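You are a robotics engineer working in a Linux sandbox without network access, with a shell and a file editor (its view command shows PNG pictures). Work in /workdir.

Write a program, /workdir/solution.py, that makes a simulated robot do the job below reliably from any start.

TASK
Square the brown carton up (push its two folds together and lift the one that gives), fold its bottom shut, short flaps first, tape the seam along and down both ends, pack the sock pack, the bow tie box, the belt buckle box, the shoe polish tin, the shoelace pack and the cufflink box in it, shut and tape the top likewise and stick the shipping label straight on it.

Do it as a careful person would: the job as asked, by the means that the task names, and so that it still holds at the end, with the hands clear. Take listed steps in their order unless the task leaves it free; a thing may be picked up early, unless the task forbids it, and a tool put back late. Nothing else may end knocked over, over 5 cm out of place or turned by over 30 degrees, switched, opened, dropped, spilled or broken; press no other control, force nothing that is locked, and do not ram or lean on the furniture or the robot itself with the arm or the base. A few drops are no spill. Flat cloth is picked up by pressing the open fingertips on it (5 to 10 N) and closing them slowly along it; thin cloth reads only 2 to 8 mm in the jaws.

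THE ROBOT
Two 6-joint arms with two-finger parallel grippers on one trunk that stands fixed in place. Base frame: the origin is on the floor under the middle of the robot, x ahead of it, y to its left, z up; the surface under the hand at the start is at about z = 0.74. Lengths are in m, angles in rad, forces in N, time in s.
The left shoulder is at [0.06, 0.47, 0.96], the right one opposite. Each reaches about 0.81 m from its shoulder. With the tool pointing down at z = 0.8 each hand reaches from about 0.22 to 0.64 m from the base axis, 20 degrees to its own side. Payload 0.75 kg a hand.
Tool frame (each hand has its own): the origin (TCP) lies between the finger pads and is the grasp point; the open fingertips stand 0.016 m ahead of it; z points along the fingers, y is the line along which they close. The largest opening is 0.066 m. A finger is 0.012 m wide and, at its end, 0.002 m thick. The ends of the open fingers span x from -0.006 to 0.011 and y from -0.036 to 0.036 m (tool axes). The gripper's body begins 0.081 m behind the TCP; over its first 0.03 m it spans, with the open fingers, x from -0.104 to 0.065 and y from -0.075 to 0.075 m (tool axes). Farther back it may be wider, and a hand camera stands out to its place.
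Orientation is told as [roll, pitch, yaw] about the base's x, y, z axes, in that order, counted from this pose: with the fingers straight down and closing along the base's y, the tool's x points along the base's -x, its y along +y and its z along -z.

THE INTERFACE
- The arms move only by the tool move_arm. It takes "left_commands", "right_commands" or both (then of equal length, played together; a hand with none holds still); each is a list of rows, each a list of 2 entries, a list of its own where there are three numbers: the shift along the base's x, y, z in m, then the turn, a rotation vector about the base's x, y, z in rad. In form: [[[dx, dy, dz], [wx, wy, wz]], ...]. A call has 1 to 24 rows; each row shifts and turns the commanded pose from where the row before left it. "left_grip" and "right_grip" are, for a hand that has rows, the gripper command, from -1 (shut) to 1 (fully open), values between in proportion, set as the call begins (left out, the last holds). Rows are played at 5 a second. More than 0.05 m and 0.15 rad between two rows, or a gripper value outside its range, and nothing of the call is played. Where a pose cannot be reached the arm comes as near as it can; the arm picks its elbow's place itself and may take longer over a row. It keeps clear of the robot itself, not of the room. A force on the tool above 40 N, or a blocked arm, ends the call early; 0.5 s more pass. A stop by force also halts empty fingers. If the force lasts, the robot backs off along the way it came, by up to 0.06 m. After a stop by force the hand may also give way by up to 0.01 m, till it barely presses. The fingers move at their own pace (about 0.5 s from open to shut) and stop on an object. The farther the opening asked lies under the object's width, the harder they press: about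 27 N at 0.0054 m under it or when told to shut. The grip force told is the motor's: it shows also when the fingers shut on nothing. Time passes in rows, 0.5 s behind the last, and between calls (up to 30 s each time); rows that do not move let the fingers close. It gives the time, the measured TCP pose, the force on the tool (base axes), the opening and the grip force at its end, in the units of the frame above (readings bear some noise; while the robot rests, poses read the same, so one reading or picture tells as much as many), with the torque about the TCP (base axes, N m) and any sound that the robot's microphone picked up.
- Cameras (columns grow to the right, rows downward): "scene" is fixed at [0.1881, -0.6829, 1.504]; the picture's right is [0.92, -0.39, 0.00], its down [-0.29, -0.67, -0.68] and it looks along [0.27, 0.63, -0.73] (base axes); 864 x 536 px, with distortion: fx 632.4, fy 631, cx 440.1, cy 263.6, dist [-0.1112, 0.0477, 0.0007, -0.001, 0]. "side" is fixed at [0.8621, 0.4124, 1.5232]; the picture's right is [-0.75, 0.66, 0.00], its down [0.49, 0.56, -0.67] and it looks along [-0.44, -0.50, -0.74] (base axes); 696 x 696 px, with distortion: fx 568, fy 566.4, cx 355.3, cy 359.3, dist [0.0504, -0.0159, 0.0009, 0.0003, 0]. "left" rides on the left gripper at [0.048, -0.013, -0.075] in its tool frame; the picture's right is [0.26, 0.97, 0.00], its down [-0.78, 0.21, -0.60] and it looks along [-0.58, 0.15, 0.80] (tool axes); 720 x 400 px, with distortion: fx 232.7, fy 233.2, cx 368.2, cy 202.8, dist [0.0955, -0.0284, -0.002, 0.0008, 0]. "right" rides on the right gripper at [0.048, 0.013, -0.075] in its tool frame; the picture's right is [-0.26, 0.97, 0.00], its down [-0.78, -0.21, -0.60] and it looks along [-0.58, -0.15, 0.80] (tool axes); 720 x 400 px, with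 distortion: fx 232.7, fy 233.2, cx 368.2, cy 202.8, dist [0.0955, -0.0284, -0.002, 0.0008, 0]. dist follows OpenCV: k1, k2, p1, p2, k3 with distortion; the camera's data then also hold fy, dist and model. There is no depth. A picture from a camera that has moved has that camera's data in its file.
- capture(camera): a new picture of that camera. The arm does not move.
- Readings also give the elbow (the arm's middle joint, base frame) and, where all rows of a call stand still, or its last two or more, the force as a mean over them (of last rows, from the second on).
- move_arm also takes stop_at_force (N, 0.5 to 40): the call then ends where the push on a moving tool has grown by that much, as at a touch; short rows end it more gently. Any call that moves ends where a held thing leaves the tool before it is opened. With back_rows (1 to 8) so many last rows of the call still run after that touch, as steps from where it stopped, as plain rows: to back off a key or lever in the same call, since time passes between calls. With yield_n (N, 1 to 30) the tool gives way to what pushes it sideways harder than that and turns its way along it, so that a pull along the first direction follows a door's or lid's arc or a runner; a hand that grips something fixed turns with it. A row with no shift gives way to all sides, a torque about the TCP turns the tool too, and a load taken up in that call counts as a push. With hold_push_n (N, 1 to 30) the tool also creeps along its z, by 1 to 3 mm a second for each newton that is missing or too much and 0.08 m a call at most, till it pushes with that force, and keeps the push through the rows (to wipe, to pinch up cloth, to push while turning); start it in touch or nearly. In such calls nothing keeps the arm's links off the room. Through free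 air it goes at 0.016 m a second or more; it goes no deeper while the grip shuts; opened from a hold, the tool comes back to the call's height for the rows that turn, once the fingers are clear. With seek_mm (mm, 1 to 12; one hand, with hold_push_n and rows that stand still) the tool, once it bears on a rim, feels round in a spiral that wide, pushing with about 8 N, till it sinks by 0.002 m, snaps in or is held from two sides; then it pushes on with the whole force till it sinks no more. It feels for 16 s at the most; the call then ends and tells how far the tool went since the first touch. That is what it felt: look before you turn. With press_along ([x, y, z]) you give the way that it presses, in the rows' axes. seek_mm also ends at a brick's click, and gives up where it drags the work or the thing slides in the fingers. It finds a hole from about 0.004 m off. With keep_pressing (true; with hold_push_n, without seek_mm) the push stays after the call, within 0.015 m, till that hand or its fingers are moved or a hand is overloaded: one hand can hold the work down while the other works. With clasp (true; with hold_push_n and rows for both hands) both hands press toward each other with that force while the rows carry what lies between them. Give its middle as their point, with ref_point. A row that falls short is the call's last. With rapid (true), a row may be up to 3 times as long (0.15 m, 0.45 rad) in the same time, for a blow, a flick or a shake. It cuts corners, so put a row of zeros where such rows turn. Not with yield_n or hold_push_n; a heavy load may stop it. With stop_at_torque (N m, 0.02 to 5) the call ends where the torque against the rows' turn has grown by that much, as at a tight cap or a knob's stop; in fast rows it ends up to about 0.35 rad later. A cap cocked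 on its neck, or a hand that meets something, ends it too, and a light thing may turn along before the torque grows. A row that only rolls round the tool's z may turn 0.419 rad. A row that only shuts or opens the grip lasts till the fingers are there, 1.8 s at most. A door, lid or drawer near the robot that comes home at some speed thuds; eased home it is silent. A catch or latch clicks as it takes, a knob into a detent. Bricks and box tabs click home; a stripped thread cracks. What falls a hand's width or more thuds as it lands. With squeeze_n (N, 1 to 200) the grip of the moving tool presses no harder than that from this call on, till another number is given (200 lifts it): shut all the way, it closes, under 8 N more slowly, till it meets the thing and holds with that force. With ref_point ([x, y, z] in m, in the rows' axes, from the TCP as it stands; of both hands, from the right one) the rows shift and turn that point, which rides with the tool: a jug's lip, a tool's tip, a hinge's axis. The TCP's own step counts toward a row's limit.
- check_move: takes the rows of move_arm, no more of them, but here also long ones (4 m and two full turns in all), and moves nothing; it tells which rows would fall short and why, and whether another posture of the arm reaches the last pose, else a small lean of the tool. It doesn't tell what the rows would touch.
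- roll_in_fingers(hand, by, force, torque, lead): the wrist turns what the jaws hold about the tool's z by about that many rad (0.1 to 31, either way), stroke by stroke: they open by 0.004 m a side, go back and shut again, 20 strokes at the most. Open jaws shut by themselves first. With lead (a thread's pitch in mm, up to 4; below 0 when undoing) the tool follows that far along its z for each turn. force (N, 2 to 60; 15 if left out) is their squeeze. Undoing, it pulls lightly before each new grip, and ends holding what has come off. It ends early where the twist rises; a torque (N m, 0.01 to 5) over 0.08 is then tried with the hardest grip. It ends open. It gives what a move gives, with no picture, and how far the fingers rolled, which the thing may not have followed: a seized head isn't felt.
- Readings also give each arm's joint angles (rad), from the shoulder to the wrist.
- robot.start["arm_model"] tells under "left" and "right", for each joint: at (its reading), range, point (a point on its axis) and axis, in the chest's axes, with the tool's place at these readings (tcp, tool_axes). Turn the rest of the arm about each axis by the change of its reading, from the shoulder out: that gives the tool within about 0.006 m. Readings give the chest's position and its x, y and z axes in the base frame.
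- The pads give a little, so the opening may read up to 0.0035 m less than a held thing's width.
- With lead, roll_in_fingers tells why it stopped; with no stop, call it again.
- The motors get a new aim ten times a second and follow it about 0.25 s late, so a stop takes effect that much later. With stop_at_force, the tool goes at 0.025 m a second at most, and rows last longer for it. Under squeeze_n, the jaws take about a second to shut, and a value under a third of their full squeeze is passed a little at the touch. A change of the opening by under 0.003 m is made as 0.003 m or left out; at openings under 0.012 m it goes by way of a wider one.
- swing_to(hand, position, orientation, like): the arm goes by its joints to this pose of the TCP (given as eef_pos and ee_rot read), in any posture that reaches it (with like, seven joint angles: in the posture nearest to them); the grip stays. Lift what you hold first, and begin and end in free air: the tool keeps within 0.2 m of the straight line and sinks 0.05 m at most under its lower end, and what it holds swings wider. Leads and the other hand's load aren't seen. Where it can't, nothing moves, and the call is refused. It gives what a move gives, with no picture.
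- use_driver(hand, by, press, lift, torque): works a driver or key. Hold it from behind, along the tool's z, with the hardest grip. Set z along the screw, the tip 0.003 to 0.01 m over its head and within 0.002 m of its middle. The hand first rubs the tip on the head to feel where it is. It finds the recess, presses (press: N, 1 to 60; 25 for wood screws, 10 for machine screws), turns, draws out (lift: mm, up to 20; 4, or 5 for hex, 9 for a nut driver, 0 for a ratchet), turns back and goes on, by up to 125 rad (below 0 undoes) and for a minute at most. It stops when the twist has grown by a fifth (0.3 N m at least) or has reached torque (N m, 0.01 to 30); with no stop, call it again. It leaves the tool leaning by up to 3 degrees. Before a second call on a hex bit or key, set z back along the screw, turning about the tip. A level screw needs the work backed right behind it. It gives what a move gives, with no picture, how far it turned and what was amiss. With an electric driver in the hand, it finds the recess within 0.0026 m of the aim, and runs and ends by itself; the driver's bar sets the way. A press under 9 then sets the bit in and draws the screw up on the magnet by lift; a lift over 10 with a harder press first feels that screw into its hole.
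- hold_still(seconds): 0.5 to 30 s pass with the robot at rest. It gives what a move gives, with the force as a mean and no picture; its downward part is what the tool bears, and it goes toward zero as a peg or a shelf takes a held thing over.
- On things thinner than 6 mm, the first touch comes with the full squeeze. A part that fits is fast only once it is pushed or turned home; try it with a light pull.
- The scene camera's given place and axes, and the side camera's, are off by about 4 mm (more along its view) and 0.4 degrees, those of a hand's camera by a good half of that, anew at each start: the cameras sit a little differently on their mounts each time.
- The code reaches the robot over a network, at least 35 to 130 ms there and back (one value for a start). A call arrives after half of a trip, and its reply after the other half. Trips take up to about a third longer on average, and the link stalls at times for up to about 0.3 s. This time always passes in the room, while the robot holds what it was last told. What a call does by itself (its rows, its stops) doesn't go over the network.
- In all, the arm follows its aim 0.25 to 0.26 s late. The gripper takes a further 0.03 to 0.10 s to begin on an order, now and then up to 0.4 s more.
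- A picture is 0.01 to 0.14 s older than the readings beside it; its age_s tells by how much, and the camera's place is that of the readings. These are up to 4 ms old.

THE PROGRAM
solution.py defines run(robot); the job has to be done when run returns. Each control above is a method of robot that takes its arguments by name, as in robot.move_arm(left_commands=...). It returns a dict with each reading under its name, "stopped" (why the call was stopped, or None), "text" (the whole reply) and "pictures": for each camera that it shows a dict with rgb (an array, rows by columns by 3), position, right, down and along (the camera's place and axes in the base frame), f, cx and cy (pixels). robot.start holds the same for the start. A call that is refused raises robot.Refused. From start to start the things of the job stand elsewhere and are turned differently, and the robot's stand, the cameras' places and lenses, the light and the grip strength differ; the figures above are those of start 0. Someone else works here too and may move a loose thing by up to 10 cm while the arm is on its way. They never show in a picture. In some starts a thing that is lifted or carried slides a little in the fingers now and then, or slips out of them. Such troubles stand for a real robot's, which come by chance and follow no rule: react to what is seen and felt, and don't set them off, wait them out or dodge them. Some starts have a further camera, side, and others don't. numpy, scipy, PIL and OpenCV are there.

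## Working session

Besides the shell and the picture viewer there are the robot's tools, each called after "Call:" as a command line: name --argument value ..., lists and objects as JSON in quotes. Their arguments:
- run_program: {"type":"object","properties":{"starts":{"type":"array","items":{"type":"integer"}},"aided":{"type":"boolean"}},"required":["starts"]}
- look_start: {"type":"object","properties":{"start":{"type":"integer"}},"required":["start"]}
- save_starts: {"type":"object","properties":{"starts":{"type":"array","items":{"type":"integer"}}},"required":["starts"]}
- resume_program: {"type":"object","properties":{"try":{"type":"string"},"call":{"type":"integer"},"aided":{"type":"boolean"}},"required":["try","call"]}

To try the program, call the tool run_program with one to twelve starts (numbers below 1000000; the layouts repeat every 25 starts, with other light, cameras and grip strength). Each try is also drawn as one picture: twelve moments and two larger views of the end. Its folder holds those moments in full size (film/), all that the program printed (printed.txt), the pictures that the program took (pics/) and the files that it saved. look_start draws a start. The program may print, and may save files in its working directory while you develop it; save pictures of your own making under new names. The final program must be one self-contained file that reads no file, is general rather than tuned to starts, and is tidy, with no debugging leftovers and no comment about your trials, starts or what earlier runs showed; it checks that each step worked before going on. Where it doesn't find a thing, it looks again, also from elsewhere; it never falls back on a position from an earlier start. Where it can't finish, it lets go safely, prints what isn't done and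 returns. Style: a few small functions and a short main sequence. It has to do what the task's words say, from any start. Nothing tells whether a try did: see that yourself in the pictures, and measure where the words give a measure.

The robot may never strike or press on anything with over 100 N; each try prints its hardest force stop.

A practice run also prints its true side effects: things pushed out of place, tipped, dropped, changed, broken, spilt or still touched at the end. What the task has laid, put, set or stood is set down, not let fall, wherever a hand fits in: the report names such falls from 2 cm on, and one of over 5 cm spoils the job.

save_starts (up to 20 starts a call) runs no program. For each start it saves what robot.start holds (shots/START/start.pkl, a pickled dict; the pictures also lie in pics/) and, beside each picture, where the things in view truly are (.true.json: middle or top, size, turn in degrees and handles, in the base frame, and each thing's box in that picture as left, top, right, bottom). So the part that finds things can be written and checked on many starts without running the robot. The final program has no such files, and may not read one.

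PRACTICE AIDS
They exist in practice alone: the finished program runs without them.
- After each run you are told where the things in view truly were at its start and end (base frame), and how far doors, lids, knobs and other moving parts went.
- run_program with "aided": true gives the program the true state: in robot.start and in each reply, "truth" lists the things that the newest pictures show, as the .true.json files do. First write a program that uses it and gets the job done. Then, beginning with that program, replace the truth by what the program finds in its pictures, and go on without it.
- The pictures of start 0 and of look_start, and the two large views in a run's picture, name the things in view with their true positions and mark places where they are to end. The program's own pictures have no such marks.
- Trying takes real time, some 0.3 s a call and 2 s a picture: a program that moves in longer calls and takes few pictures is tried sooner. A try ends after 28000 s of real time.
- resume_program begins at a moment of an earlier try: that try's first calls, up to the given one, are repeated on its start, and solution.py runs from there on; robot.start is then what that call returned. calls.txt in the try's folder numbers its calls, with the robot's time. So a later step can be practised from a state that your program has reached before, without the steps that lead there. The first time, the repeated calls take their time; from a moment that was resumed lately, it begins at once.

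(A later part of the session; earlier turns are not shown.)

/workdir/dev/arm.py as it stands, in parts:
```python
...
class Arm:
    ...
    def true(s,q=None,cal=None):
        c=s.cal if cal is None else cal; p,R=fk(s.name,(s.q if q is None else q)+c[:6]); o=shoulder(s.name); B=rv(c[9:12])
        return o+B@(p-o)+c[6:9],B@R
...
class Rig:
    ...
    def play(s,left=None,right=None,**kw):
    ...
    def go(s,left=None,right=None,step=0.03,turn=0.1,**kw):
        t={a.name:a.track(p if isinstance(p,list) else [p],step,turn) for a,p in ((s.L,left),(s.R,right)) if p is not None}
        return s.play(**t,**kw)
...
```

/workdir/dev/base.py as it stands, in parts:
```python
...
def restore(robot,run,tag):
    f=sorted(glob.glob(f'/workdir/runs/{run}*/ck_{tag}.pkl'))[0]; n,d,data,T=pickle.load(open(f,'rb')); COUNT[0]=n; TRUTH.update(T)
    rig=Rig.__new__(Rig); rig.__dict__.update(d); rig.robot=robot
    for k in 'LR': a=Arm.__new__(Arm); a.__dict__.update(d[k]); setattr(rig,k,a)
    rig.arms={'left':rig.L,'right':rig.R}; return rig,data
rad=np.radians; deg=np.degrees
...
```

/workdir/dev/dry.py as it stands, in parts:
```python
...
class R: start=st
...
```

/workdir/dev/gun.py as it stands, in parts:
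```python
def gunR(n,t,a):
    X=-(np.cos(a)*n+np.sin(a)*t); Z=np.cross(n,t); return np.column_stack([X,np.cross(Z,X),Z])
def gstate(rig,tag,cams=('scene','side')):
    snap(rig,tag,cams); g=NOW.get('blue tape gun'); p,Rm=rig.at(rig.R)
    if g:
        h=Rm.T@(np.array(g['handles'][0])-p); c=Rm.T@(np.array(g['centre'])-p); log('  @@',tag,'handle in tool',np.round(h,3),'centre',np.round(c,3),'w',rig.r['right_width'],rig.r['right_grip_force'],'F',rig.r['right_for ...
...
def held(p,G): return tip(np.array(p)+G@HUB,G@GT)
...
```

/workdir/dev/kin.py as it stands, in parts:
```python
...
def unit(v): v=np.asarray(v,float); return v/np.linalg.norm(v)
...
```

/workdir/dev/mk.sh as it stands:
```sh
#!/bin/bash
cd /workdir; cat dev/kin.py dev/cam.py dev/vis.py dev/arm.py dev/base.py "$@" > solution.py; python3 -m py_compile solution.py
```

```bash
cd /workdir; cat dev/vis.py dev/base.py dev/gun.py dev/e5.py dev/e8.py dev/dry.py dev/lg dev/mont.py dev/t.py
```

```text
from scipy.optimize import least_squares
from scipy.ndimage import map_coordinates
TABLE=0.74; BOARD=0.0035; LONG=0.24; SHORT=0.17; TALL=0.106; FLAP=0.085
def carton_boxes(p,R,angle,bottom=(0,0,0,0),top=(0,0,0,0)):
    """frame: x bottom->top, y along the long side, z from front wall to back wall; origin middle of front wall's inner face.
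    walls order: front,left,back,right"""
    d=SHORT*np.array([0,-np.cos(angle),np.sin(angle)]); A=np.array([0,-LONG/2,0]); c=[A,-A,-A+d,A+d]; X=np.array([1.,0,0]); out=[]
    for i in range(4):
        a,b=c[i],c[(i+1)%4]; L=np.linalg.norm(b-a); e=(b-a)/L; n=np.cross(X,e); m=(a+b)/2-n*BOARD/2; hh=TALL/2-(i%2)*0.004
        out.append((m,np.column_stack([X,e,n]),np.array([hh,L/2,BOARD/2])))
        for s,f in ((-1,bottom[i]),(1,top[i])):
            u=s*X*np.cos(f)+n*np.sin(f)
            out.append((m+s*hh*X+u*FLAP/2,np.column_stack([u,e,np.cross(u,e)]),np.array([FLAP/2,L/2-0.002-0.001*(i%2),BOARD/2])))
    return [(p+R@m,R@M,h) for m,M,h in out]
def hits(o,d,boxes):
    best=np.full(len(d),np.inf); face=np.full(len(d),-1)
    for k,(m,M,h) in enumerate(boxes):
        a=(o-m)@M; b=d@M; b[b==0]=1e-12; t1=(-np.sign(b)*h-a)/b; t2=(np.sign(b)*h-a)/b
        t=t1.max(1); ok=(t<t2.min(1))&(t>0)&(t<best); best[ok]=t[ok]; face[ok]=3*k+t1.argmax(1)[ok]
    return best,face
def edge_samples(boxes,step=0.008):
    ids=[];loc=[];tan=[]
    for k,(m,M,h) in enumerate(boxes):
        for a in range(3):
            n=int(2*h[a]/step)
            if n<2: continue
            for s1 in (-1,1):
                for s2 in (-1,1):
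                    P=np.zeros((n,3)); P[:,a]=((np.arange(n)+.5)/n*2-1)*h[a]; P[:,(a+1)%3]=s1*h[(a+1)%3]; P[:,(a+2)%3]=s2*h[(a+2)%3]
                    ids+= [k]*n; loc.append(P); tan.append(np.tile(np.eye(3)[a],(n,1)))
    return np.array(ids),np.vstack(loc),np.vstack(tan)
def place(boxes,ids,loc):
    m=np.array([b[0] for b in boxes]); M=np.array([b[1] for b in boxes]); return m[ids]+np.einsum('nij,nj->ni',M[ids],loc)
def outline(c,boxes,hide=()):
    ids,loc,tan=edge_samples(boxes); P=place(boxes,ids,loc); o=np.array(c['position']); X=(P-o)@caxes(c)
    H,W=c['rgb'].shape[:2]; k=(X[:,2]>0.02)&(np.abs(X[:,0])<X[:,2]*W*0.55/c['f'])&(np.abs(X[:,1])<X[:,2]*H*0.55/c['f'])
    ids,loc,tan,P=ids[k],loc[k],tan[k],P[k]
    if not len(ids): return ids,loc,np.zeros((0,2)),np.zeros((0,2))
    uv=project(c,P); t=project(c,place(boxes,ids,loc+tan*0.001))-uv; n=t[:,::-1]*[1,-1]/np.maximum(np.linalg.norm(t,axis=1),1e-9)[:,None]
    a=hits(o,rays(c,uv+0.3*n),boxes)[1]>=0; b=hits(o,rays(c,uv-0.3*n),boxes)[1]>=0
    n[a]*=-1; k=(a!=b)&(hits(o,rays(c,uv+4*n),boxes)[1]<0)&(uv>3).all(1)&(uv<[W-4,H-4]).all(1)
    if len(hide): k&=hits(o,P-o,hide)[0]>1
    return ids[k],loc[k],uv[k],n[k]
def balance(c):
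    im=cv2.GaussianBlur(c['rgb'].astype(np.float32),(0,0),0.7)+2; s=im[::4,::4].reshape(-1,3); L=np.log(s); g=s[:,1]
    k=(np.abs(L[:,0]-L[:,2]-0.08)<0.25)&(np.abs(L[:,0]+L[:,2]-2*L[:,1])<0.16)&(g>70); k&=g>np.percentile(g[k],60) if k.sum()>100 else k
    return im/(np.median(s[k],0) if k.sum()>50 else np.array([150,146,137.]))
def ramp(x,a,b): return np.clip((x-a)/(b-a),0,1)
def card_map(c):
    im=balance(c); L=np.log(im); warm=L[...,0]-L[...,2]; green=L[...,1]-0.6*L[...,0]-0.4*L[...,2]; v=im.max(2)
    card=ramp(warm,0.1,0.4)*ramp(np.abs(green),0.22,0.14)*ramp(warm,1.0,0.85)
    dark=((v<0.42)&(card<0.6))|(v<0.16); blind=cv2.dilate(cv2.morphologyEx(dark.astype(np.uint8),cv2.MORPH_OPEN,np.ones((7,7))),np.ones((5,5)))
    return np.maximum(card,ramp(v,0.55,0.25)),blind
def find_edges(maps,uv,n,reach,k=4):
    S,blind=maps; t=np.arange(-reach-k,reach+k+1); xy=uv[:,None]+t[None,:,None]*n[:,None]; co=[xy[...,1],xy[...,0]]
    s=map_coordinates(S,co,order=1,mode='nearest'); b=map_coordinates(blind,co,order=0,cval=1)
    cs=np.cumsum(np.pad(s,((0,0),(1,0))),1); cb=np.cumsum(np.pad(b.astype(float),((0,0),(1,0))),1); i=np.arange(k,len(t)-k)
    r=((cs[:,i]-cs[:,i-k])-(cs[:,i+k+1]-cs[:,i+1]))/k; r[cb[:,i+k+1]-cb[:,i-k]>0]=0
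    j=(r-0.25*np.abs(t[i])/reach).argmax(1); a=np.arange(len(uv)); ok=r[a,j]>0.5
    w=np.maximum(s[:,:-1]-s[:,1:],0)*(np.abs(t[:-1]+.5-t[i][j][:,None])<2.6); at=(w*(t[:-1]+.5)).sum(1)/np.maximum(w.sum(1),1e-6)
    return ok&(w.sum(1)>0.3),uv+at[:,None]*n
def moved(c,M,d,about):
    A=M@caxes(c); return dict(c,position=about+M@(np.array(c['position'])-about)+d,right=A[:,0],down=A[:,1],along=A[:,2])
def fit(x,sigma,model,views,reaches=(25,14,7,4,3),mean=None):
    """views: (maps, camera(x))"""
    mean=x.copy() if mean is None else mean
    for reach in reaches:
        boxes=model(x); M=[]; tot=0
        for maps,cam in views:
            ids,loc,uv,n=outline(cam(x),boxes)
            if not len(ids): continue
            ok,at=find_edges(maps,uv,n,reach); M.append((cam,ids[ok],loc[ok],at[ok],n[ok])); tot+=(map_coordinates(maps[1],uv.T[::-1],order=0)==0).sum()
        def res(x):
            boxes=model(x); r=np.concatenate([((project(cam(x),place(boxes,ids,loc))-at)*n).sum(1) for cam,ids,loc,at,n in M]); s=max(reach/4,0.8)
            return r,s
        def cost(x):
            r,s=res(x); return np.concatenate([np.sign(r)*np.sqrt(np.log1p((r/s)**2))*0.5,(x-mean)/sigma])
        sol=least_squares(cost,x,x_scale=sigma,max_nfev=12); x=sol.x
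    r=res(x)[0]; return x,(np.abs(r)<1.5).sum()/max(tot,1),len(r),np.sqrt(np.diag(np.linalg.inv(sol.jac.T@sol.jac)))
def draw(c,boxes,im=None,col=(0,255,0)):
    im=c['rgb'][:,:,::-1].copy() if im is None else im
    ids,loc,tan=edge_samples(boxes,0.003); P=place(boxes,ids,loc); o=np.array(c['position']); X=(P-o)@caxes(c)
    k=(hits(o,P-o,boxes)[0]>0.995)&(X[:,2]>0.02)&(np.abs(X[:,0])<1.8*X[:,2])&(np.abs(X[:,1])<1.2*X[:,2])
    for u in project(c,P[k]).round().astype(int):
        if 0<=u[0]<im.shape[1] and 0<=u[1]<im.shape[0]: im[u[1],u[0]]=col
    return im
import sys, os, pickle, json, glob, time
LOG=open('log.txt','w')
def log(*a):
    print(*a,file=LOG); LOG.flush()
np.set_printoptions(precision=4,suppress=True,linewidth=200)
TRUTH={}; NOW={}; COUNT=[0]; REC=[]
_call=Rig.call
def _logged(s,name,**kw):
    COUNT[0]+=1; r=_call(s,name,**kw)
    NOW.clear()
    for t in r.get('truth',[]): TRUTH[t['name']]=t; NOW[t['name']]=t
    if name=='capture': log(COUNT[0],'capture',kw['camera']); return r
    REC.append((COUNT[0],name,{h:(a.q.copy(),a.way.copy(),a.bias.copy(),a.sent,a.read(r) if 'clock' in r else None,a.load,r.get(h+'_force'),r.get(h+'_moment')) for h,a in s.arms.items()}))
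    for h,a in s.arms.items():
        if h+'_commands' in kw or kw.get('hand')==h:
            q=a.read(r)
            if q is None: q=joints(r,h)
            p,R=a.true(q); p0,R0=a.true()
            log(COUNT[0],h[0],'at',np.round(p,3),'err',np.round((p-p0)*1000).astype(int),'rot',np.round(logr(R@R0.T)*1000).astype(int),'F',r[h+'_force'],'w',r[h+'_width'],'q',np.round(q,2))
    extra=[l for l in r['text'].split('\n') if not l.startswith(('left_','right_','chest','clock','left joints allow','right joints allow','stops so far'))]
    if extra: log('   !!',extra)
    return r
Rig.call=_logged
def state(tag=''):
    f=lambda *ns:' '.join(('%g'%NOW['brown carton '+n]['now'] if 'brown carton '+n in NOW else '.') for n in ns); c=NOW.get('brown carton'); g=NOW.get('blue tape gun')
    W=('front','left','back','right')
    log('  ##',COUNT[0],tag,c and (c['centre'],c['yaw'],c['tilt']),'inside',NOW.get('brown carton inside',{}).get('top'),'| wall',f('right wall','left wall'),'| bot',f(*[w+' bottom flap' for w in W]),'| top',f(*[w+' top flap' for w in W]),'| gun',g and (g['centre'],g['yaw'],g['tilt'],g.get('handles')))
def snap(rig,tag='',cams=('scene','side')):
    seen={}
    for c in cams:
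        if c in SIDE or c in rig.fixed: rig.shoot(c); seen.update(NOW)
    NOW.update(seen); state(tag)
def checkpoint(rig,tag,**data):
    robot=rig.robot; rig.robot=None; r=rig.r; rig.r={k:v for k,v in r.items() if k!='pictures'}
    pickle.dump((COUNT[0],{k:(v.__dict__ if isinstance(v,Arm) else v) for k,v in rig.__dict__.items() if k!='arms'},data,TRUTH),open(f'ck_{tag}.pkl','wb')); rig.robot=robot; rig.r=r
    pickle.dump(REC,open('rec.pkl','wb')); log('CHECKPOINT',tag,COUNT[0])
def restore(robot,run,tag):
    f=sorted(glob.glob(f'/workdir/runs/{run}*/ck_{tag}.pkl'))[0]; n,d,data,T=pickle.load(open(f,'rb')); COUNT[0]=n; TRUTH.update(T)
    rig=Rig.__new__(Rig); rig.__dict__.update(d); rig.robot=robot
    for k in 'LR': a=Arm.__new__(Arm); a.__dict__.update(d[k]); setattr(rig,k,a)
    rig.arms={'left':rig.L,'right':rig.R}; return rig,data
rad=np.radians; deg=np.degrees
def tip(P,R,y=0): return (np.array(P,float)-R@[0.002,y,0.016],R)
def up(P,z): return (P[0]+[0,0,z],P[1])
def branch(a,poses):
    best=None
    for near in ([0,0,1.5,0,1,0],[0,0,1.5,0,-1,0],[0,0,1.5,2,1,-2],[0,0,1.5,-2,1,2],[0,0,1.5,2,-1,-2],[0,0,1.5,-2,-1,2]):
        try: q=a.solve(poses[0],np.array(near,float)); t=np.array([q]+a.track(poses[1:],q=q))
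        except Unreachable as e: err=e; continue
        c=np.abs(np.diff(t,axis=0)).sum()+0.3*np.abs(q-a.q).sum()
        if best is None or c<best[0]: best=(c,q)
    if best is None: raise err
    return best[1]
def gunR(n,t,a):
    X=-(np.cos(a)*n+np.sin(a)*t); Z=np.cross(n,t); return np.column_stack([X,np.cross(Z,X),Z])
def gstate(rig,tag,cams=('scene','side')):
    snap(rig,tag,cams); g=NOW.get('blue tape gun'); p,Rm=rig.at(rig.R)
    if g:
        h=Rm.T@(np.array(g['handles'][0])-p); c=Rm.T@(np.array(g['centre'])-p); log('  @@',tag,'handle in tool',np.round(h,3),'centre',np.round(c,3),'w',rig.r['right_width'],rig.r['right_grip_force'],'F',rig.r['right_force'],[k for k in NOW if 'tape' in k and 'gun' not in k])
HUB=np.array([-0.103,0.059,0.022]); GT=rz(rad(60))@DOWN
def held(p,G): return tip(np.array(p)+G@HUB,G@GT)
def gun_pose(rig):
    p,Rm=rig.at(rig.R); G=Rm@GT.T; return p+Rm@[0.002,0,0.016]-G@HUB,G
def tip(P,R,y=0): return (np.array(P,float)-R@[0.002,y,0.016],R)
def run(robot):
    rig,d=restore(robot,'006','cal'); L,R=rig.L,rig.R; f=d['flat']; C=rz(f[2]); o=np.array([f[0],f[1],TABLE]); W=lambda x,y,z:o+C@[x,y,z]; n0=np.array([0,0,1.5,0,1,0]); rad=np.radians
    Lp=lambda t,y=0.123,z=0.0:tip(W(0,y,z),C@rx(-rad(t))@DOWN)
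    Rp=lambda t,y,z:tip(W(0,-0.29+y,z),C@rx(rad(t))@DOWN,-0.033)
    up=lambda P,z:(P[0]+[0,0,z],P[1])
    arc=lambda th,t=8:Rp(t,0.17*(1-np.cos(rad(th))),0.17*np.sin(rad(th))+0.001-0.004*min(th/60,1))
    rig.play(left=L.sweep(L.solve(up(Lp(25,0.13),0.08),n0)),right=R.sweep(R.solve(up(Rp(5,-0.012,0),0.08),n0)),left_grip=-1,right_grip=1)
    rig.go(left=Lp(27,0.132,0.006),right=Rp(8,-0.012,0.009)); rig.settle(L,R,tol=0.001)
    rig.go(left=Lp(27,0.123,-0.001),right=Rp(8,0,0.007),step=0.005); L.way[:]=0
    for F,th in [(10,2),(22,2),(22,5),(22,10),(16,20),(10,35),(6,50),(4,65)]:
        y,z=0.17*(1-np.cos(rad(th))),0.17*np.sin(rad(th)); u=C@unit([0,0.41-y,-z]); R.push=F*u; L.push=-F*u*[1,1,0]*0.9+[0,0,-1]
        ok=rig.go(left=[Lp(27,0.123,-0.001)]*3,right=arc(th),step=0.01)
    snap(rig,F,['side']); R.push=np.array([0,3,-3.]); L.push=np.array([0,-3,0]); rig.go(left=Lp(27,0.123,-0.001),right=arc(74),step=0.01); snap(rig,74,['side'])
    R.push=np.array([0,2,-5.]); L.push=np.zeros(3); rig.go(left=Lp(27,0.123,0.001),right=arc(78),step=0.01); rig.go(left=Lp(30,0.17,0.1)); snap(rig,'left off',['side'])
    rig.go(right=[arc(84),arc(90)],step=0.01); snap(rig,90,['side']); checkpoint(rig,'90')
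    c=NOW['brown carton']['centre']; H=np.array([c[0]-0.049,c[1]+0.1235,0.83])
    def F(f,r=0.05,off=0):
        f=rad(f); hd=np.interp(f,[0,2.2],[-0.5,0.2]); return tip(H+[-r*np.cos(f)-off*np.sin(f),-r*np.sin(f)+off*np.cos(f),0],rz(hd)@ry(-1.45)@DOWN)
    rig.play(left=L.sweep(L.solve(up(F(0,off=0.05),0.07),np.array([0.8,0.3,2.4,0,-0.7,0]))))
    rig.go(left=F(0,off=0.02))
    for top in (45,90,110,130):
        rig.go(left=[F(f) for f in np.arange(0,top+1,5.0)[::-3][::-1]],step=0.02); snap(rig,f'fold {top}',['side'])
        rig.go(left=[F(f,off=0.005) for f in np.arange(0,top+1,5.0)[::-3]],step=0.02); snap(rig,'free',['side'])
    rig.call('hold_still',seconds=20); snap(rig,'later',['side','left'])
    checkpoint(rig,'flap')
def run(robot):
    rig,d=restore(robot,'022','gun'); L,R=rig.L,rig.R
    n=np.array([0,0,1.]); t=unit([-0.5,0.866,0]); S=np.array([0.48,-0.29,0.764])
    Q=lambda s,h=0,a=30:held(S+t*s+n*h,gunR(n,t,rad(a)))
    s=0
    for a in (30,5,-20,50):
        R.push=np.array([0,0,3.]); rig.go(right=Q(s,0.015,a)); rig.go(right=Q(s,0,a),step=0.005); R.push=np.array([0,0,-10.]); rig.play(right=[R.q]*5)
        rig.go(right=Q(s+0.035,-0.002,a),step=0.007); s+=0.035; gstate(rig,a,['scene','right'])
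        R.push=np.array([0,0,3.]); rig.go(right=Q(s,0.02,a),step=0.01); gstate(rig,'up',['scene','right']); s+=0.005
#!/usr/bin/env python3
"""dry run of solution.py with an ideal robot (catches reach errors). usage: dry.py [start]"""
import os,sys,pickle,numpy as np
os.makedirs('/tmp/dry',exist_ok=True); os.chdir('/tmp/dry'); G={'__name__':'x'}; exec(open('/workdir/solution.py').read(),G)
st=pickle.load(open(f'/workdir/shots/{sys.argv[1] if len(sys.argv)>1 else 24}/start.pkl','rb'))
def call(s,name,**kw):
    r=dict(st,stopped=None)
    for h,a in s.arms.items():
        p,R=G['fk'](h,a.q); r[h+'_eef_pos']=p; r[h+'_ee_rot']=G['Rot'].from_matrix(R@G['DOWN'].T).as_euler('xyz'); r[h+'_joint angles']=np.insert(a.q,2,0)
    s.r=r; G['NOW'].update(G['TRUTH']); return r
G['Rig'].call=call
class R: start=st
G['run'](R()); print('dry ok')
#!/bin/bash
d=$(ls -d /workdir/runs/* | sort -V | tail -1); [ -n "$2" ] && d=$(ls -d /workdir/runs/$2* | head -1)
grep -v capture $d/log.txt | grep -E "${1:-.}" | sed 's/  */ /g; s/, /,/g' | cut -c1-${W:-210}; tail -5 $d/printed.txt
#!/usr/bin/env python3
"""mont.py run pattern [scale] [cols] [crop x0,y0,x1,y1] [range a:b]"""
import cv2, numpy as np, sys, glob, os
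run=sys.argv[1]
if not os.path.isdir(run): run=sorted(glob.glob('/workdir/runs/%03d_*'%int(run)))[0] if int(run)>0 else sorted(glob.glob('/workdir/runs/*'),key=lambda s:int(os.path.basename(s).split('_')[0]))[-1]
pat=sys.argv[2]; sc=float(sys.argv[3]) if len(sys.argv)>3 else 0.6; cols=int(sys.argv[4]) if len(sys.argv)>4 else 3
crop=[int(x) for x in sys.argv[5].split(',')] if len(sys.argv)>5 and sys.argv[5]!='-' else None
fs=[]
for p in pat.split(','): fs+=sorted(glob.glob(run+'/'+p if '/' in p else run+'/pics/*'+p+'*.png'))
fs=[f for f in fs if not os.path.basename(f).startswith('000_')] or fs
if len(sys.argv)>6:
    if ':' in sys.argv[6]: fs=fs[slice(*[int(x) if x else None for x in sys.argv[6].split(':')])]
    else: fs=[fs[int(x)] for x in sys.argv[6].split(',')]
ims=[]
for f in fs:
    im=cv2.imread(f)
    if crop: im=im[crop[1]:crop[3],crop[0]:crop[2]]
    im=cv2.resize(im,None,fx=sc,fy=sc,interpolation=cv2.INTER_AREA if sc<1 else cv2.INTER_CUBIC)
    im=(255*(im/255.)**0.7).astype(np.uint8)
    cv2.putText(im,os.path.basename(f)[:-4],(3,14),0,0.5,(0,255,255),1); ims.append(im)
H=max(i.shape[0] for i in ims); W=max(i.shape[1] for i in ims)
ims=[cv2.copyMakeBorder(i,0,H-i.shape[0],0,W-i.shape[1],0) for i in ims]
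while len(ims)%cols: ims.append(np.zeros_like(ims[0]))
cv2.imwrite('/workdir/v/m.png',np.vstack([np.hstack(ims[k:k+cols]) for k in range(0,len(ims),cols)]))
print(run,len(fs))
exec(open('/workdir/dev/kin.py').read()); exec(open('/workdir/dev/cam.py').read())
np.set_printoptions(precision=4,suppress=True,linewidth=200)
import glob,json,pickle
exec(open('/workdir/dev/vis.py').read())
```

View /workdir/start0/pics/000_scene.png

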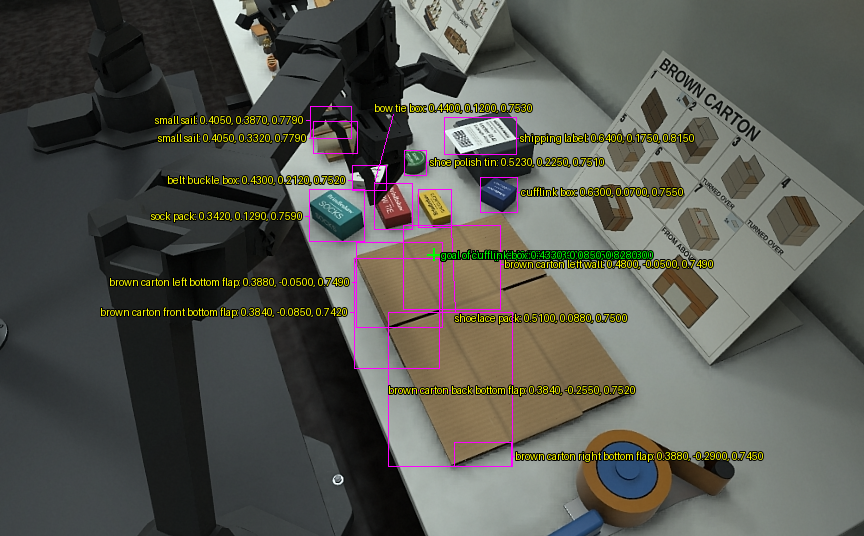

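```bash
cd /workdir; ls runs; ls runs/022*/pics | head -40; cat runs/022*/printed.txt | tail; python3 - <<'E'
import json
d=json.load(open('shots/24/pics/000_scene.true.json'))
for t in d['things']:
    if 'tape' in t['name'] or 'label' in t['name'] or t['name'] in('brown carton','brown carton inside'): print(t)
print([k for k in d if k!='things'])
E
```

```text
003_start0
004_start0
005_start0
005_start11
006_start24
007_start24
008_start24
009_start24
010_start24
011_start24
012_start24
013_start24
014_start24
015_start24
016_start24
017_start24
018_start24
019_start24
020_start24
021_start24
022_start24
023_start24
044_side.json
044_side.png
052_side.json
052_side.png
053_right.json
053_right.png
056_scene.json
056_scene.png
060_side.json
060_side.png
061_scene.json
061_scene.png
062_right.json
062_right.png
069_side.json
069_side.png
070_scene.json
070_scene.png
073_side.json
073_side.png
074_right.json
074_right.png
075_left.json
075_left.png
077_side.json
077_side.png
078_scene.json
078_scene.png
079_right.json
079_right.png
081_side.json
081_side.png
082_scene.json
082_scene.png
083_right.json
083_right.png
085_side.json
085_side.png
086_scene.json
086_scene.png
{'name': 'brown carton', 'centre': [0.43, -0.035, 0.742], 'size': [0.24, 0.106, 0.004], 'yaw': -90.0, 'tilt': 0, 'foot_top_z': [0.74, 0.743], 'box': [371, 282, 478, 339]}
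{'name': 'brown carton inside', 'top': [0.383, -0.035, 0.828], 'size': [0.228, 0.158], 'yaw': -90.0}
{'name': 'shipping label', 'centre': [0.59, 0.225, 0.815], 'size': [0.076, 0.114, 0.0], 'yaw': -90.0, 'tilt': 0, 'foot_top_z': [0.814, 0.816], 'box': [282, 299, 300, 313]}
['time_s']
```

```bash
cd /workdir; ls runs/016*/pics runs/017*/pics runs/018*/pics runs/019*/pics runs/020*/pics| tr '\n' ' ' | sed 's/[0-9]*_[a-z]*.json//g; s/  */ /g'; python3 dev/mont.py 22 right 1.0 2 - 0:4
```

```text
runs/016_start24/pics: 072_side.png 075_side.png 078_side.png 080_side.png 082_side.png 084_side.png 087_side.png 089_side.png 092_side.png 095_side.png runs/017_start24/pics: 072_side.png 077_side.png 079_side.png 084_side.png 086_side.png 088_side.png 091_side.png 095_side.png 097_side.png 099_side.png 102_side.png 106_side.png 108_side.png 110_side.png 113_side.png 116_side.png runs/018_start24/pics: 072_side.png 080_side.png 083_side.png 087_side.png 089_side.png 091_side.png 093_side.png 098_side.png 100_side.png 102_side.png 105_side.png 109_side.png 111_side.png 113_side.png 115_side.png 118_side.png runs/019_start24/pics: 044_side.png 049_right.png 053_right.png 060_right.png 068_right.png 075_right.png 081_right.png 086_right.png runs/020_start24/pics: 044_side.png 053_side.png 055_side.png 056_right.png 059_side.png 060_right.png 063_side.png 068_side.png 069_scene.png 070_right.png 072_side.png 073_scene.png /workdir/runs/022_start24 4
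```

View /workdir/v/m.png

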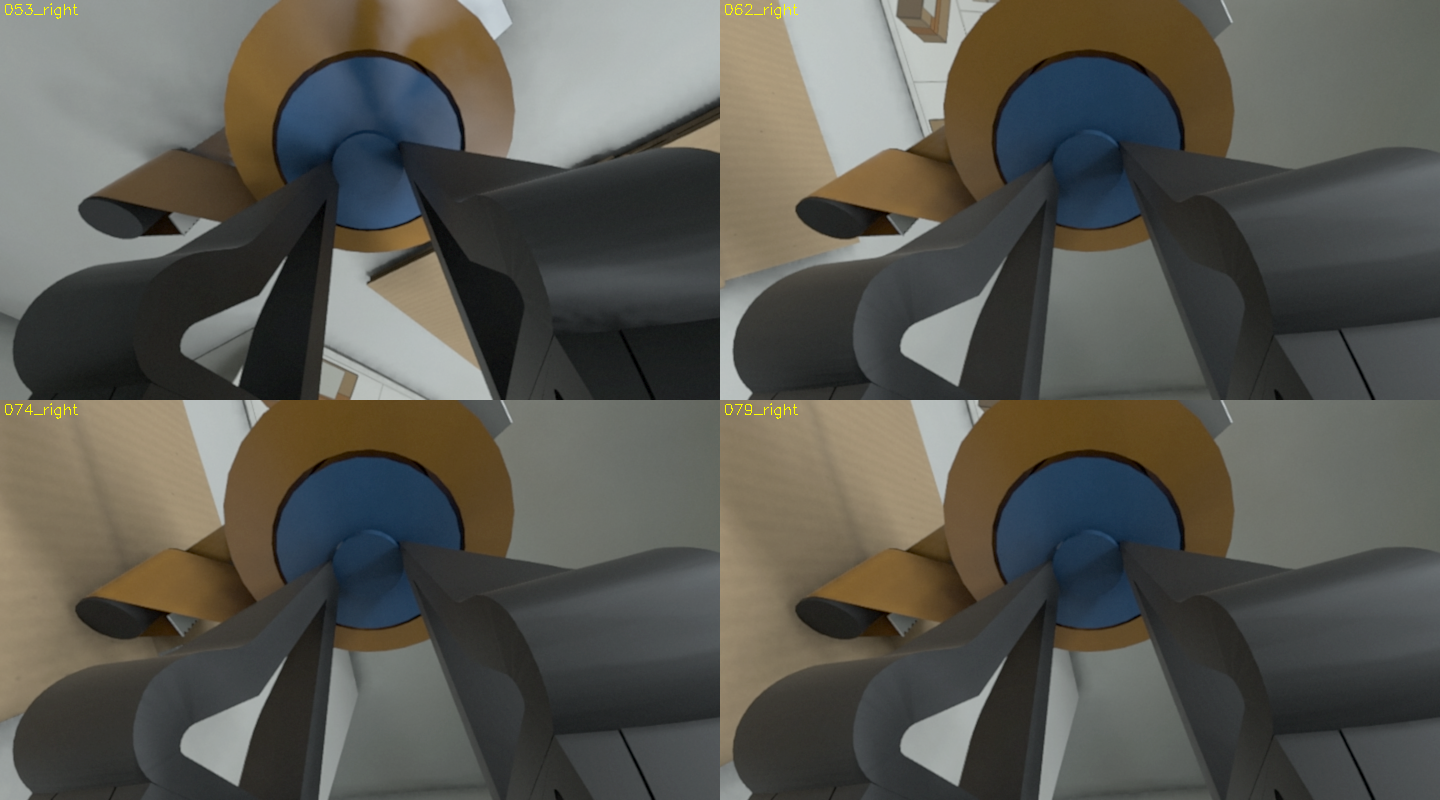

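```bash
cd /workdir; python3 dev/mont.py 19 right 1.0 2 - 0:6
```

```text
/workdir/runs/019_start24 6
```

View /workdir/v/m.png

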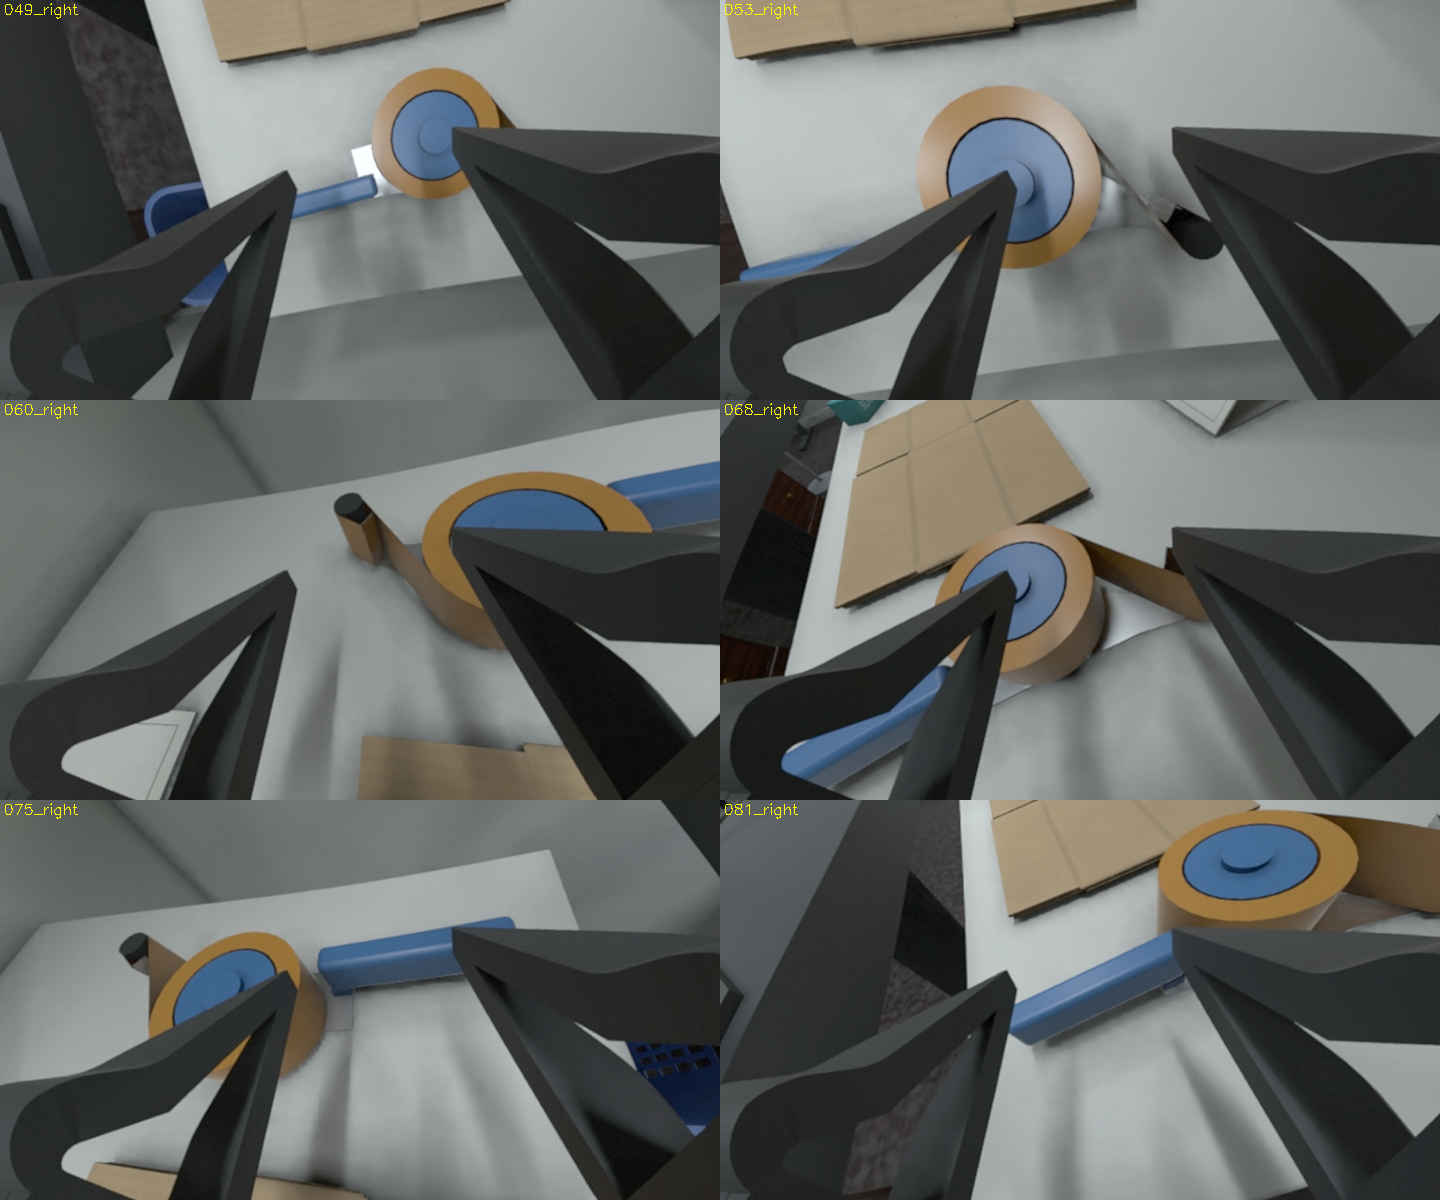

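```bash
cd /workdir; python3 - <<'E'
import cv2,numpy as np
def c(f,x,y,s=6,w=110,h=90):
    im=cv2.imread(f)[y:y+h,x:x+w]; im=(255*(im/255.)**0.55).astype(np.uint8); return cv2.resize(im,None,fx=s,fy=s,interpolation=cv2.INTER_CUBIC)
a=c('runs/019_start24/pics/053_right.png',400,175);b=c('runs/019_start24/pics/060_right.png',310,85);d=c('runs/019_start24/pics/075_right.png',100,115);e=c('runs/022_start24/pics/079_right.png',65,165,4.5,147,120)[:540,:660]
cv2.imwrite('v/m.png',np.vstack([np.hstack([a,b]),np.hstack([d,e])]))
E
```

```text
(no output)
```

View /workdir/v/m.png

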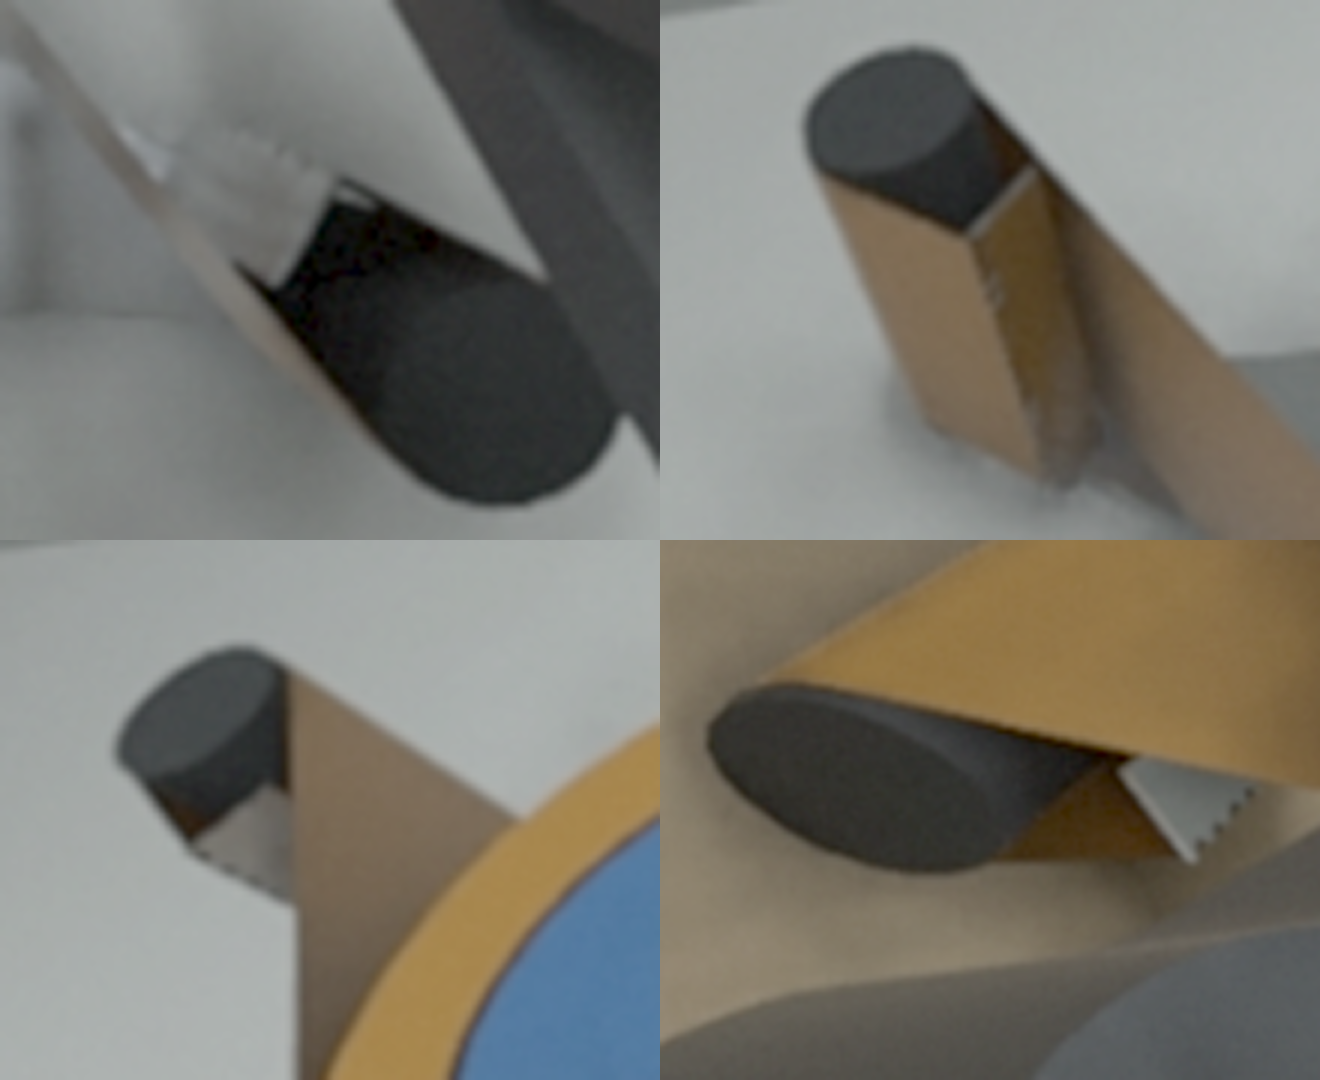

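```bash
cd /workdir; W=230 dev/lg . 022 | tail -32; python3 dev/mont.py 22 left,side 1.0 2 - 0,5
```

```text
45 r at [ 0.492 -0.325 0.979] err [ 44 -15 -23] rot [-454 14 -48] F [9.3,2.2,-8.9] w 0.0274 q [ 0.29 0.03 2.43 -0.28 -0.68 1.31]
46 r at [ 0.447 -0.311 1.004] err [-1 -1 1] rot [ 0 -2 1] F [8.7,2.2,-10.5] w 0.0274 q [ 0.32 0. 2.58 -0.31 -1.04 1.7 ]
 ## 49 turned ([0.43,-0.035,0.742],-90.0,0) inside [0.383,-0.035,0.828] | wall 2 . | bot . . 0 . | top . . 0 -0 | gun ([0.464,-0.263,1.032],-59.0,91,[[0.433,-0.21,1.104]])
 @@ turned handle in tool [0.094 0.1 0.039] centre [0.033 0.028 0.039] w 0.0274 28.0 F [8.7,2.2,-10.5] []
50 l at [0.46 0.035 0.845] err [-2 -2 3] rot [-5 6 1] F [-10.1,9.2,1.5] w 0.0 q [0.69 0.77 1.18 0.5 0.96 0.43]
51 l at [0.46 0.036 0.764] err [-2 -1 2] rot [5 8 3] F [-8.4,6.9,2.4] w 0.0 q [0.69 0.91 1.2 0.56 0.82 0.34]
52 l at [0.461 0.036 0.763] err [-1 -2 1] rot [-7 8 0] F [0.5,2.8,21.1] w 0.0 q [0.69 0.92 1.2 0.58 0.81 0.32]
53 r at [ 0.45 -0.311 0.898] err [ 2 -1 0] rot [ 1 -3 -3] F [-3.5,-0.7,2.9] w 0.0274 q [ 0.31 0.48 2.56 -0.27 -1.48 1.59]
54 r at [ 0.447 -0.311 0.898] err [ 0 -1 0] rot [ 2 -1 -6] F [4.9,0.3,-13.4] w 0.0274 q [ 0.32 0.48 2.57 -0.26 -1.49 1.59]
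 ## 56 near ([0.43,-0.035,0.742],-90.0,0) inside [0.383,-0.035,0.828] | wall . 2 | bot 0 0 . . | top 0.1 0 . . | gun ([0.466,-0.264,0.927],-60.0,90,[[0.435,-0.211,0.999]])
 @@ near handle in tool [0.094 0.101 0.039] centre [0.032 0.029 0.04 ] w 0.0274 28.0 F [4.9,0.3,-13.4] []
CHECKPOINT gun 56
57 r at [ 0.448 -0.309 0.884] err [0 1 2] rot [ 0 -3 4] F [-3.3,0.3,4.8] w 0.0274 q [ 0.32 0.54 2.55 -0.27 -1.53 1.57]
58 r at [ 0.448 -0.311 0.884] err [0 0 1] rot [ 3 -7 -4] F [0.0,-0.7,5.1] w 0.0274 q [ 0.32 0.55 2.55 -0.26 -1.54 1.57]
 ## 61 touch ([0.43,-0.035,0.742],-90.0,0) inside [0.383,-0.035,0.828] | wall . 2 | bot 0 0 . . | top 0.1 0 . . | gun ([0.467,-0.263,0.913],-59.0,91,[[0.435,-0.21,0.985]])
 @@ touch handle in tool [0.094 0.101 0.039] centre [0.032 0.029 0.04 ] w 0.0274 28.1 F [0.0,-0.7,5.1] []
62 r at [ 0.437 -0.296 0.883] err [-1 -3 3] rot [ 0 -13 -4] F [3.7,-0.5,6.8] w 0.0274 q [ 0.4 0.56 2.57 -0.19 -1.57 1.56]
 ## 65 0.02 ([0.43,-0.035,0.742],-90.0,0) inside [0.383,-0.035,0.828] | wall . 2 | bot 0 0 . . | top 0.1 0 . . | gun ([0.456,-0.249,0.913],-59.0,91,[[0.424,-0.195,0.985]])
 @@ 0.02 handle in tool [0.094 0.102 0.04 ] centre [0.032 0.029 0.04 ] w 0.0274 27.9 F [3.7,-0.5,6.8] []
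66 r at [ 0.418 -0.261 0.883] err [ 0 -3 3] rot [ 0 -12 -4] F [-0.2,-1.8,4.6] w 0.0274 q [ 0.58 0.56 2.57 -0. -1.57 1.56]
 ## 69 0.06 ([0.43,-0.035,0.742],-90.0,0) inside [0.383,-0.035,0.828] | wall . 2 | bot 0 0 . . | top 0.1 0 . . | gun ([0.437,-0.214,0.913],-59.0,91,[[0.405,-0.16,0.985]])
 @@ 0.06 handle in tool [0.094 0.102 0.04 ] centre [0.031 0.029 0.04 ] w 0.0274 27.6 F [-0.2,-1.8,4.6] []
70 r at [ 0.39 -0.206 0.883] err [2 0 3] rot [ 0 -15 -6] F [-1.4,-3.3,9.3] w 0.0274 q [ 0.86 0.56 2.52 0.28 -1.53 1.54]
 ## 73 0.12 ([0.43,-0.035,0.742],-90.0,0) inside [0.383,-0.035,0.828] | wall . 2 | bot . 0 0 . | top 0.1 0 . . | gun ([0.409,-0.159,0.913],-59.0,91,[[0.378,-0.106,0.985]])
 @@ 0.12 handle in tool [0.092 0.102 0.041] centre [0.031 0.029 0.04 ] w 0.0274 28.3 F [-1.4,-3.3,9.3] []
CHECKPOINT laid 73
74 r at [ 0.384 -0.207 0.924] err [-4 0 2] rot [-1 0 5] F [2.7,4.3,-14.5] w 0.0274 q [ 0.86 0.36 2.57 0.28 -1.38 1.5 ]
 ## 77 up ([0.43,-0.036,0.742],-90.0,0) inside [0.383,-0.036,0.828] | wall . 2 | bot 0 0 0 . | top 0.1 0 . . | gun ([0.403,-0.159,0.954],-59.0,90,[[0.372,-0.106,1.026]])
 @@ up handle in tool [0.093 0.102 0.04 ] centre [0.031 0.03 0.04 ] w 0.0274 28.2 F [2.7,4.3,-14.5] []
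78 r at [ 0.37 -0.181 0.945] err [-2 -1 2] rot [ 3 -4 4] F [-1.4,-2.0,-13.4] w 0.0274 q [ 0.98 0.29 2.54 0.41 -1.3 1.43]
 ## 81 up ([0.43,-0.036,0.742],-90.0,0) inside [0.383,-0.036,0.828] | wall . 2 | bot 0 0 0 . | top 0.1 0 . . | gun ([0.39,-0.135,0.974],-59.0,91,[[0.359,-0.082,1.047]])
 @@ up handle in tool [0.092 0.102 0.041] centre [0.03 0.029 0.04 ] w 0.0274 28.3 F [-1.4,-2.0,-13.4] []
/workdir/runs/022_start24 2
```

View /workdir/v/m.png

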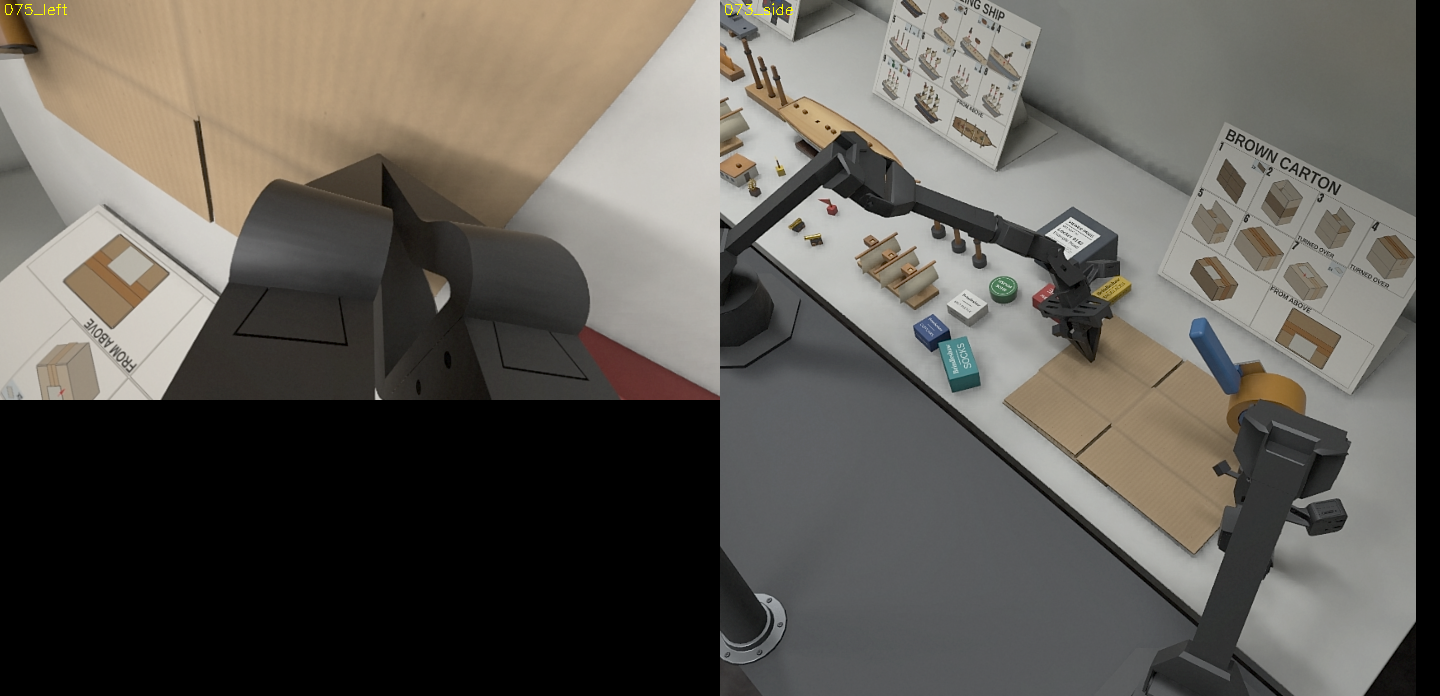

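```bash
cd /workdir; cat > dev/e8.py <<'E'
def run(robot):
    rig,d=restore(robot,'022','gun'); L,R=rig.L,rig.R
    n=np.array([0,0,1.]); t=unit([-0.5,0.866,0]); S=np.array([0.48,-0.29,0.766])
    Q=lambda s,h=0,a=30:held(S+t*s+n*h,gunR(n,t,rad(a)))
    s=0.0; prev=30
    for a in (55,5,-15,-30):
        R.push=np.array([0,0,3.]); rig.go(right=[Q(s,0.015,b) for b in np.linspace(prev,a,6)]); prev=a; rig.go(right=Q(s,0,a),step=0.005); R.push=np.array([0,0,-2.]); rig.play(right=[R.q]*5); gstate(rig,a,['scene','right'])
        rig.go(right=Q(s+0.02,-0.002,a),step=0.005); s+=0.02
        R.push=np.array([0,0,3.]); rig.go(right=Q(s,0.02,a),step=0.01); gstate(rig,'up',['scene','right']); s+=0.01
E
dev/mk.sh dev/gun.py dev/e8.py; python3 dev/dry.py
```

```text
dry ok
```

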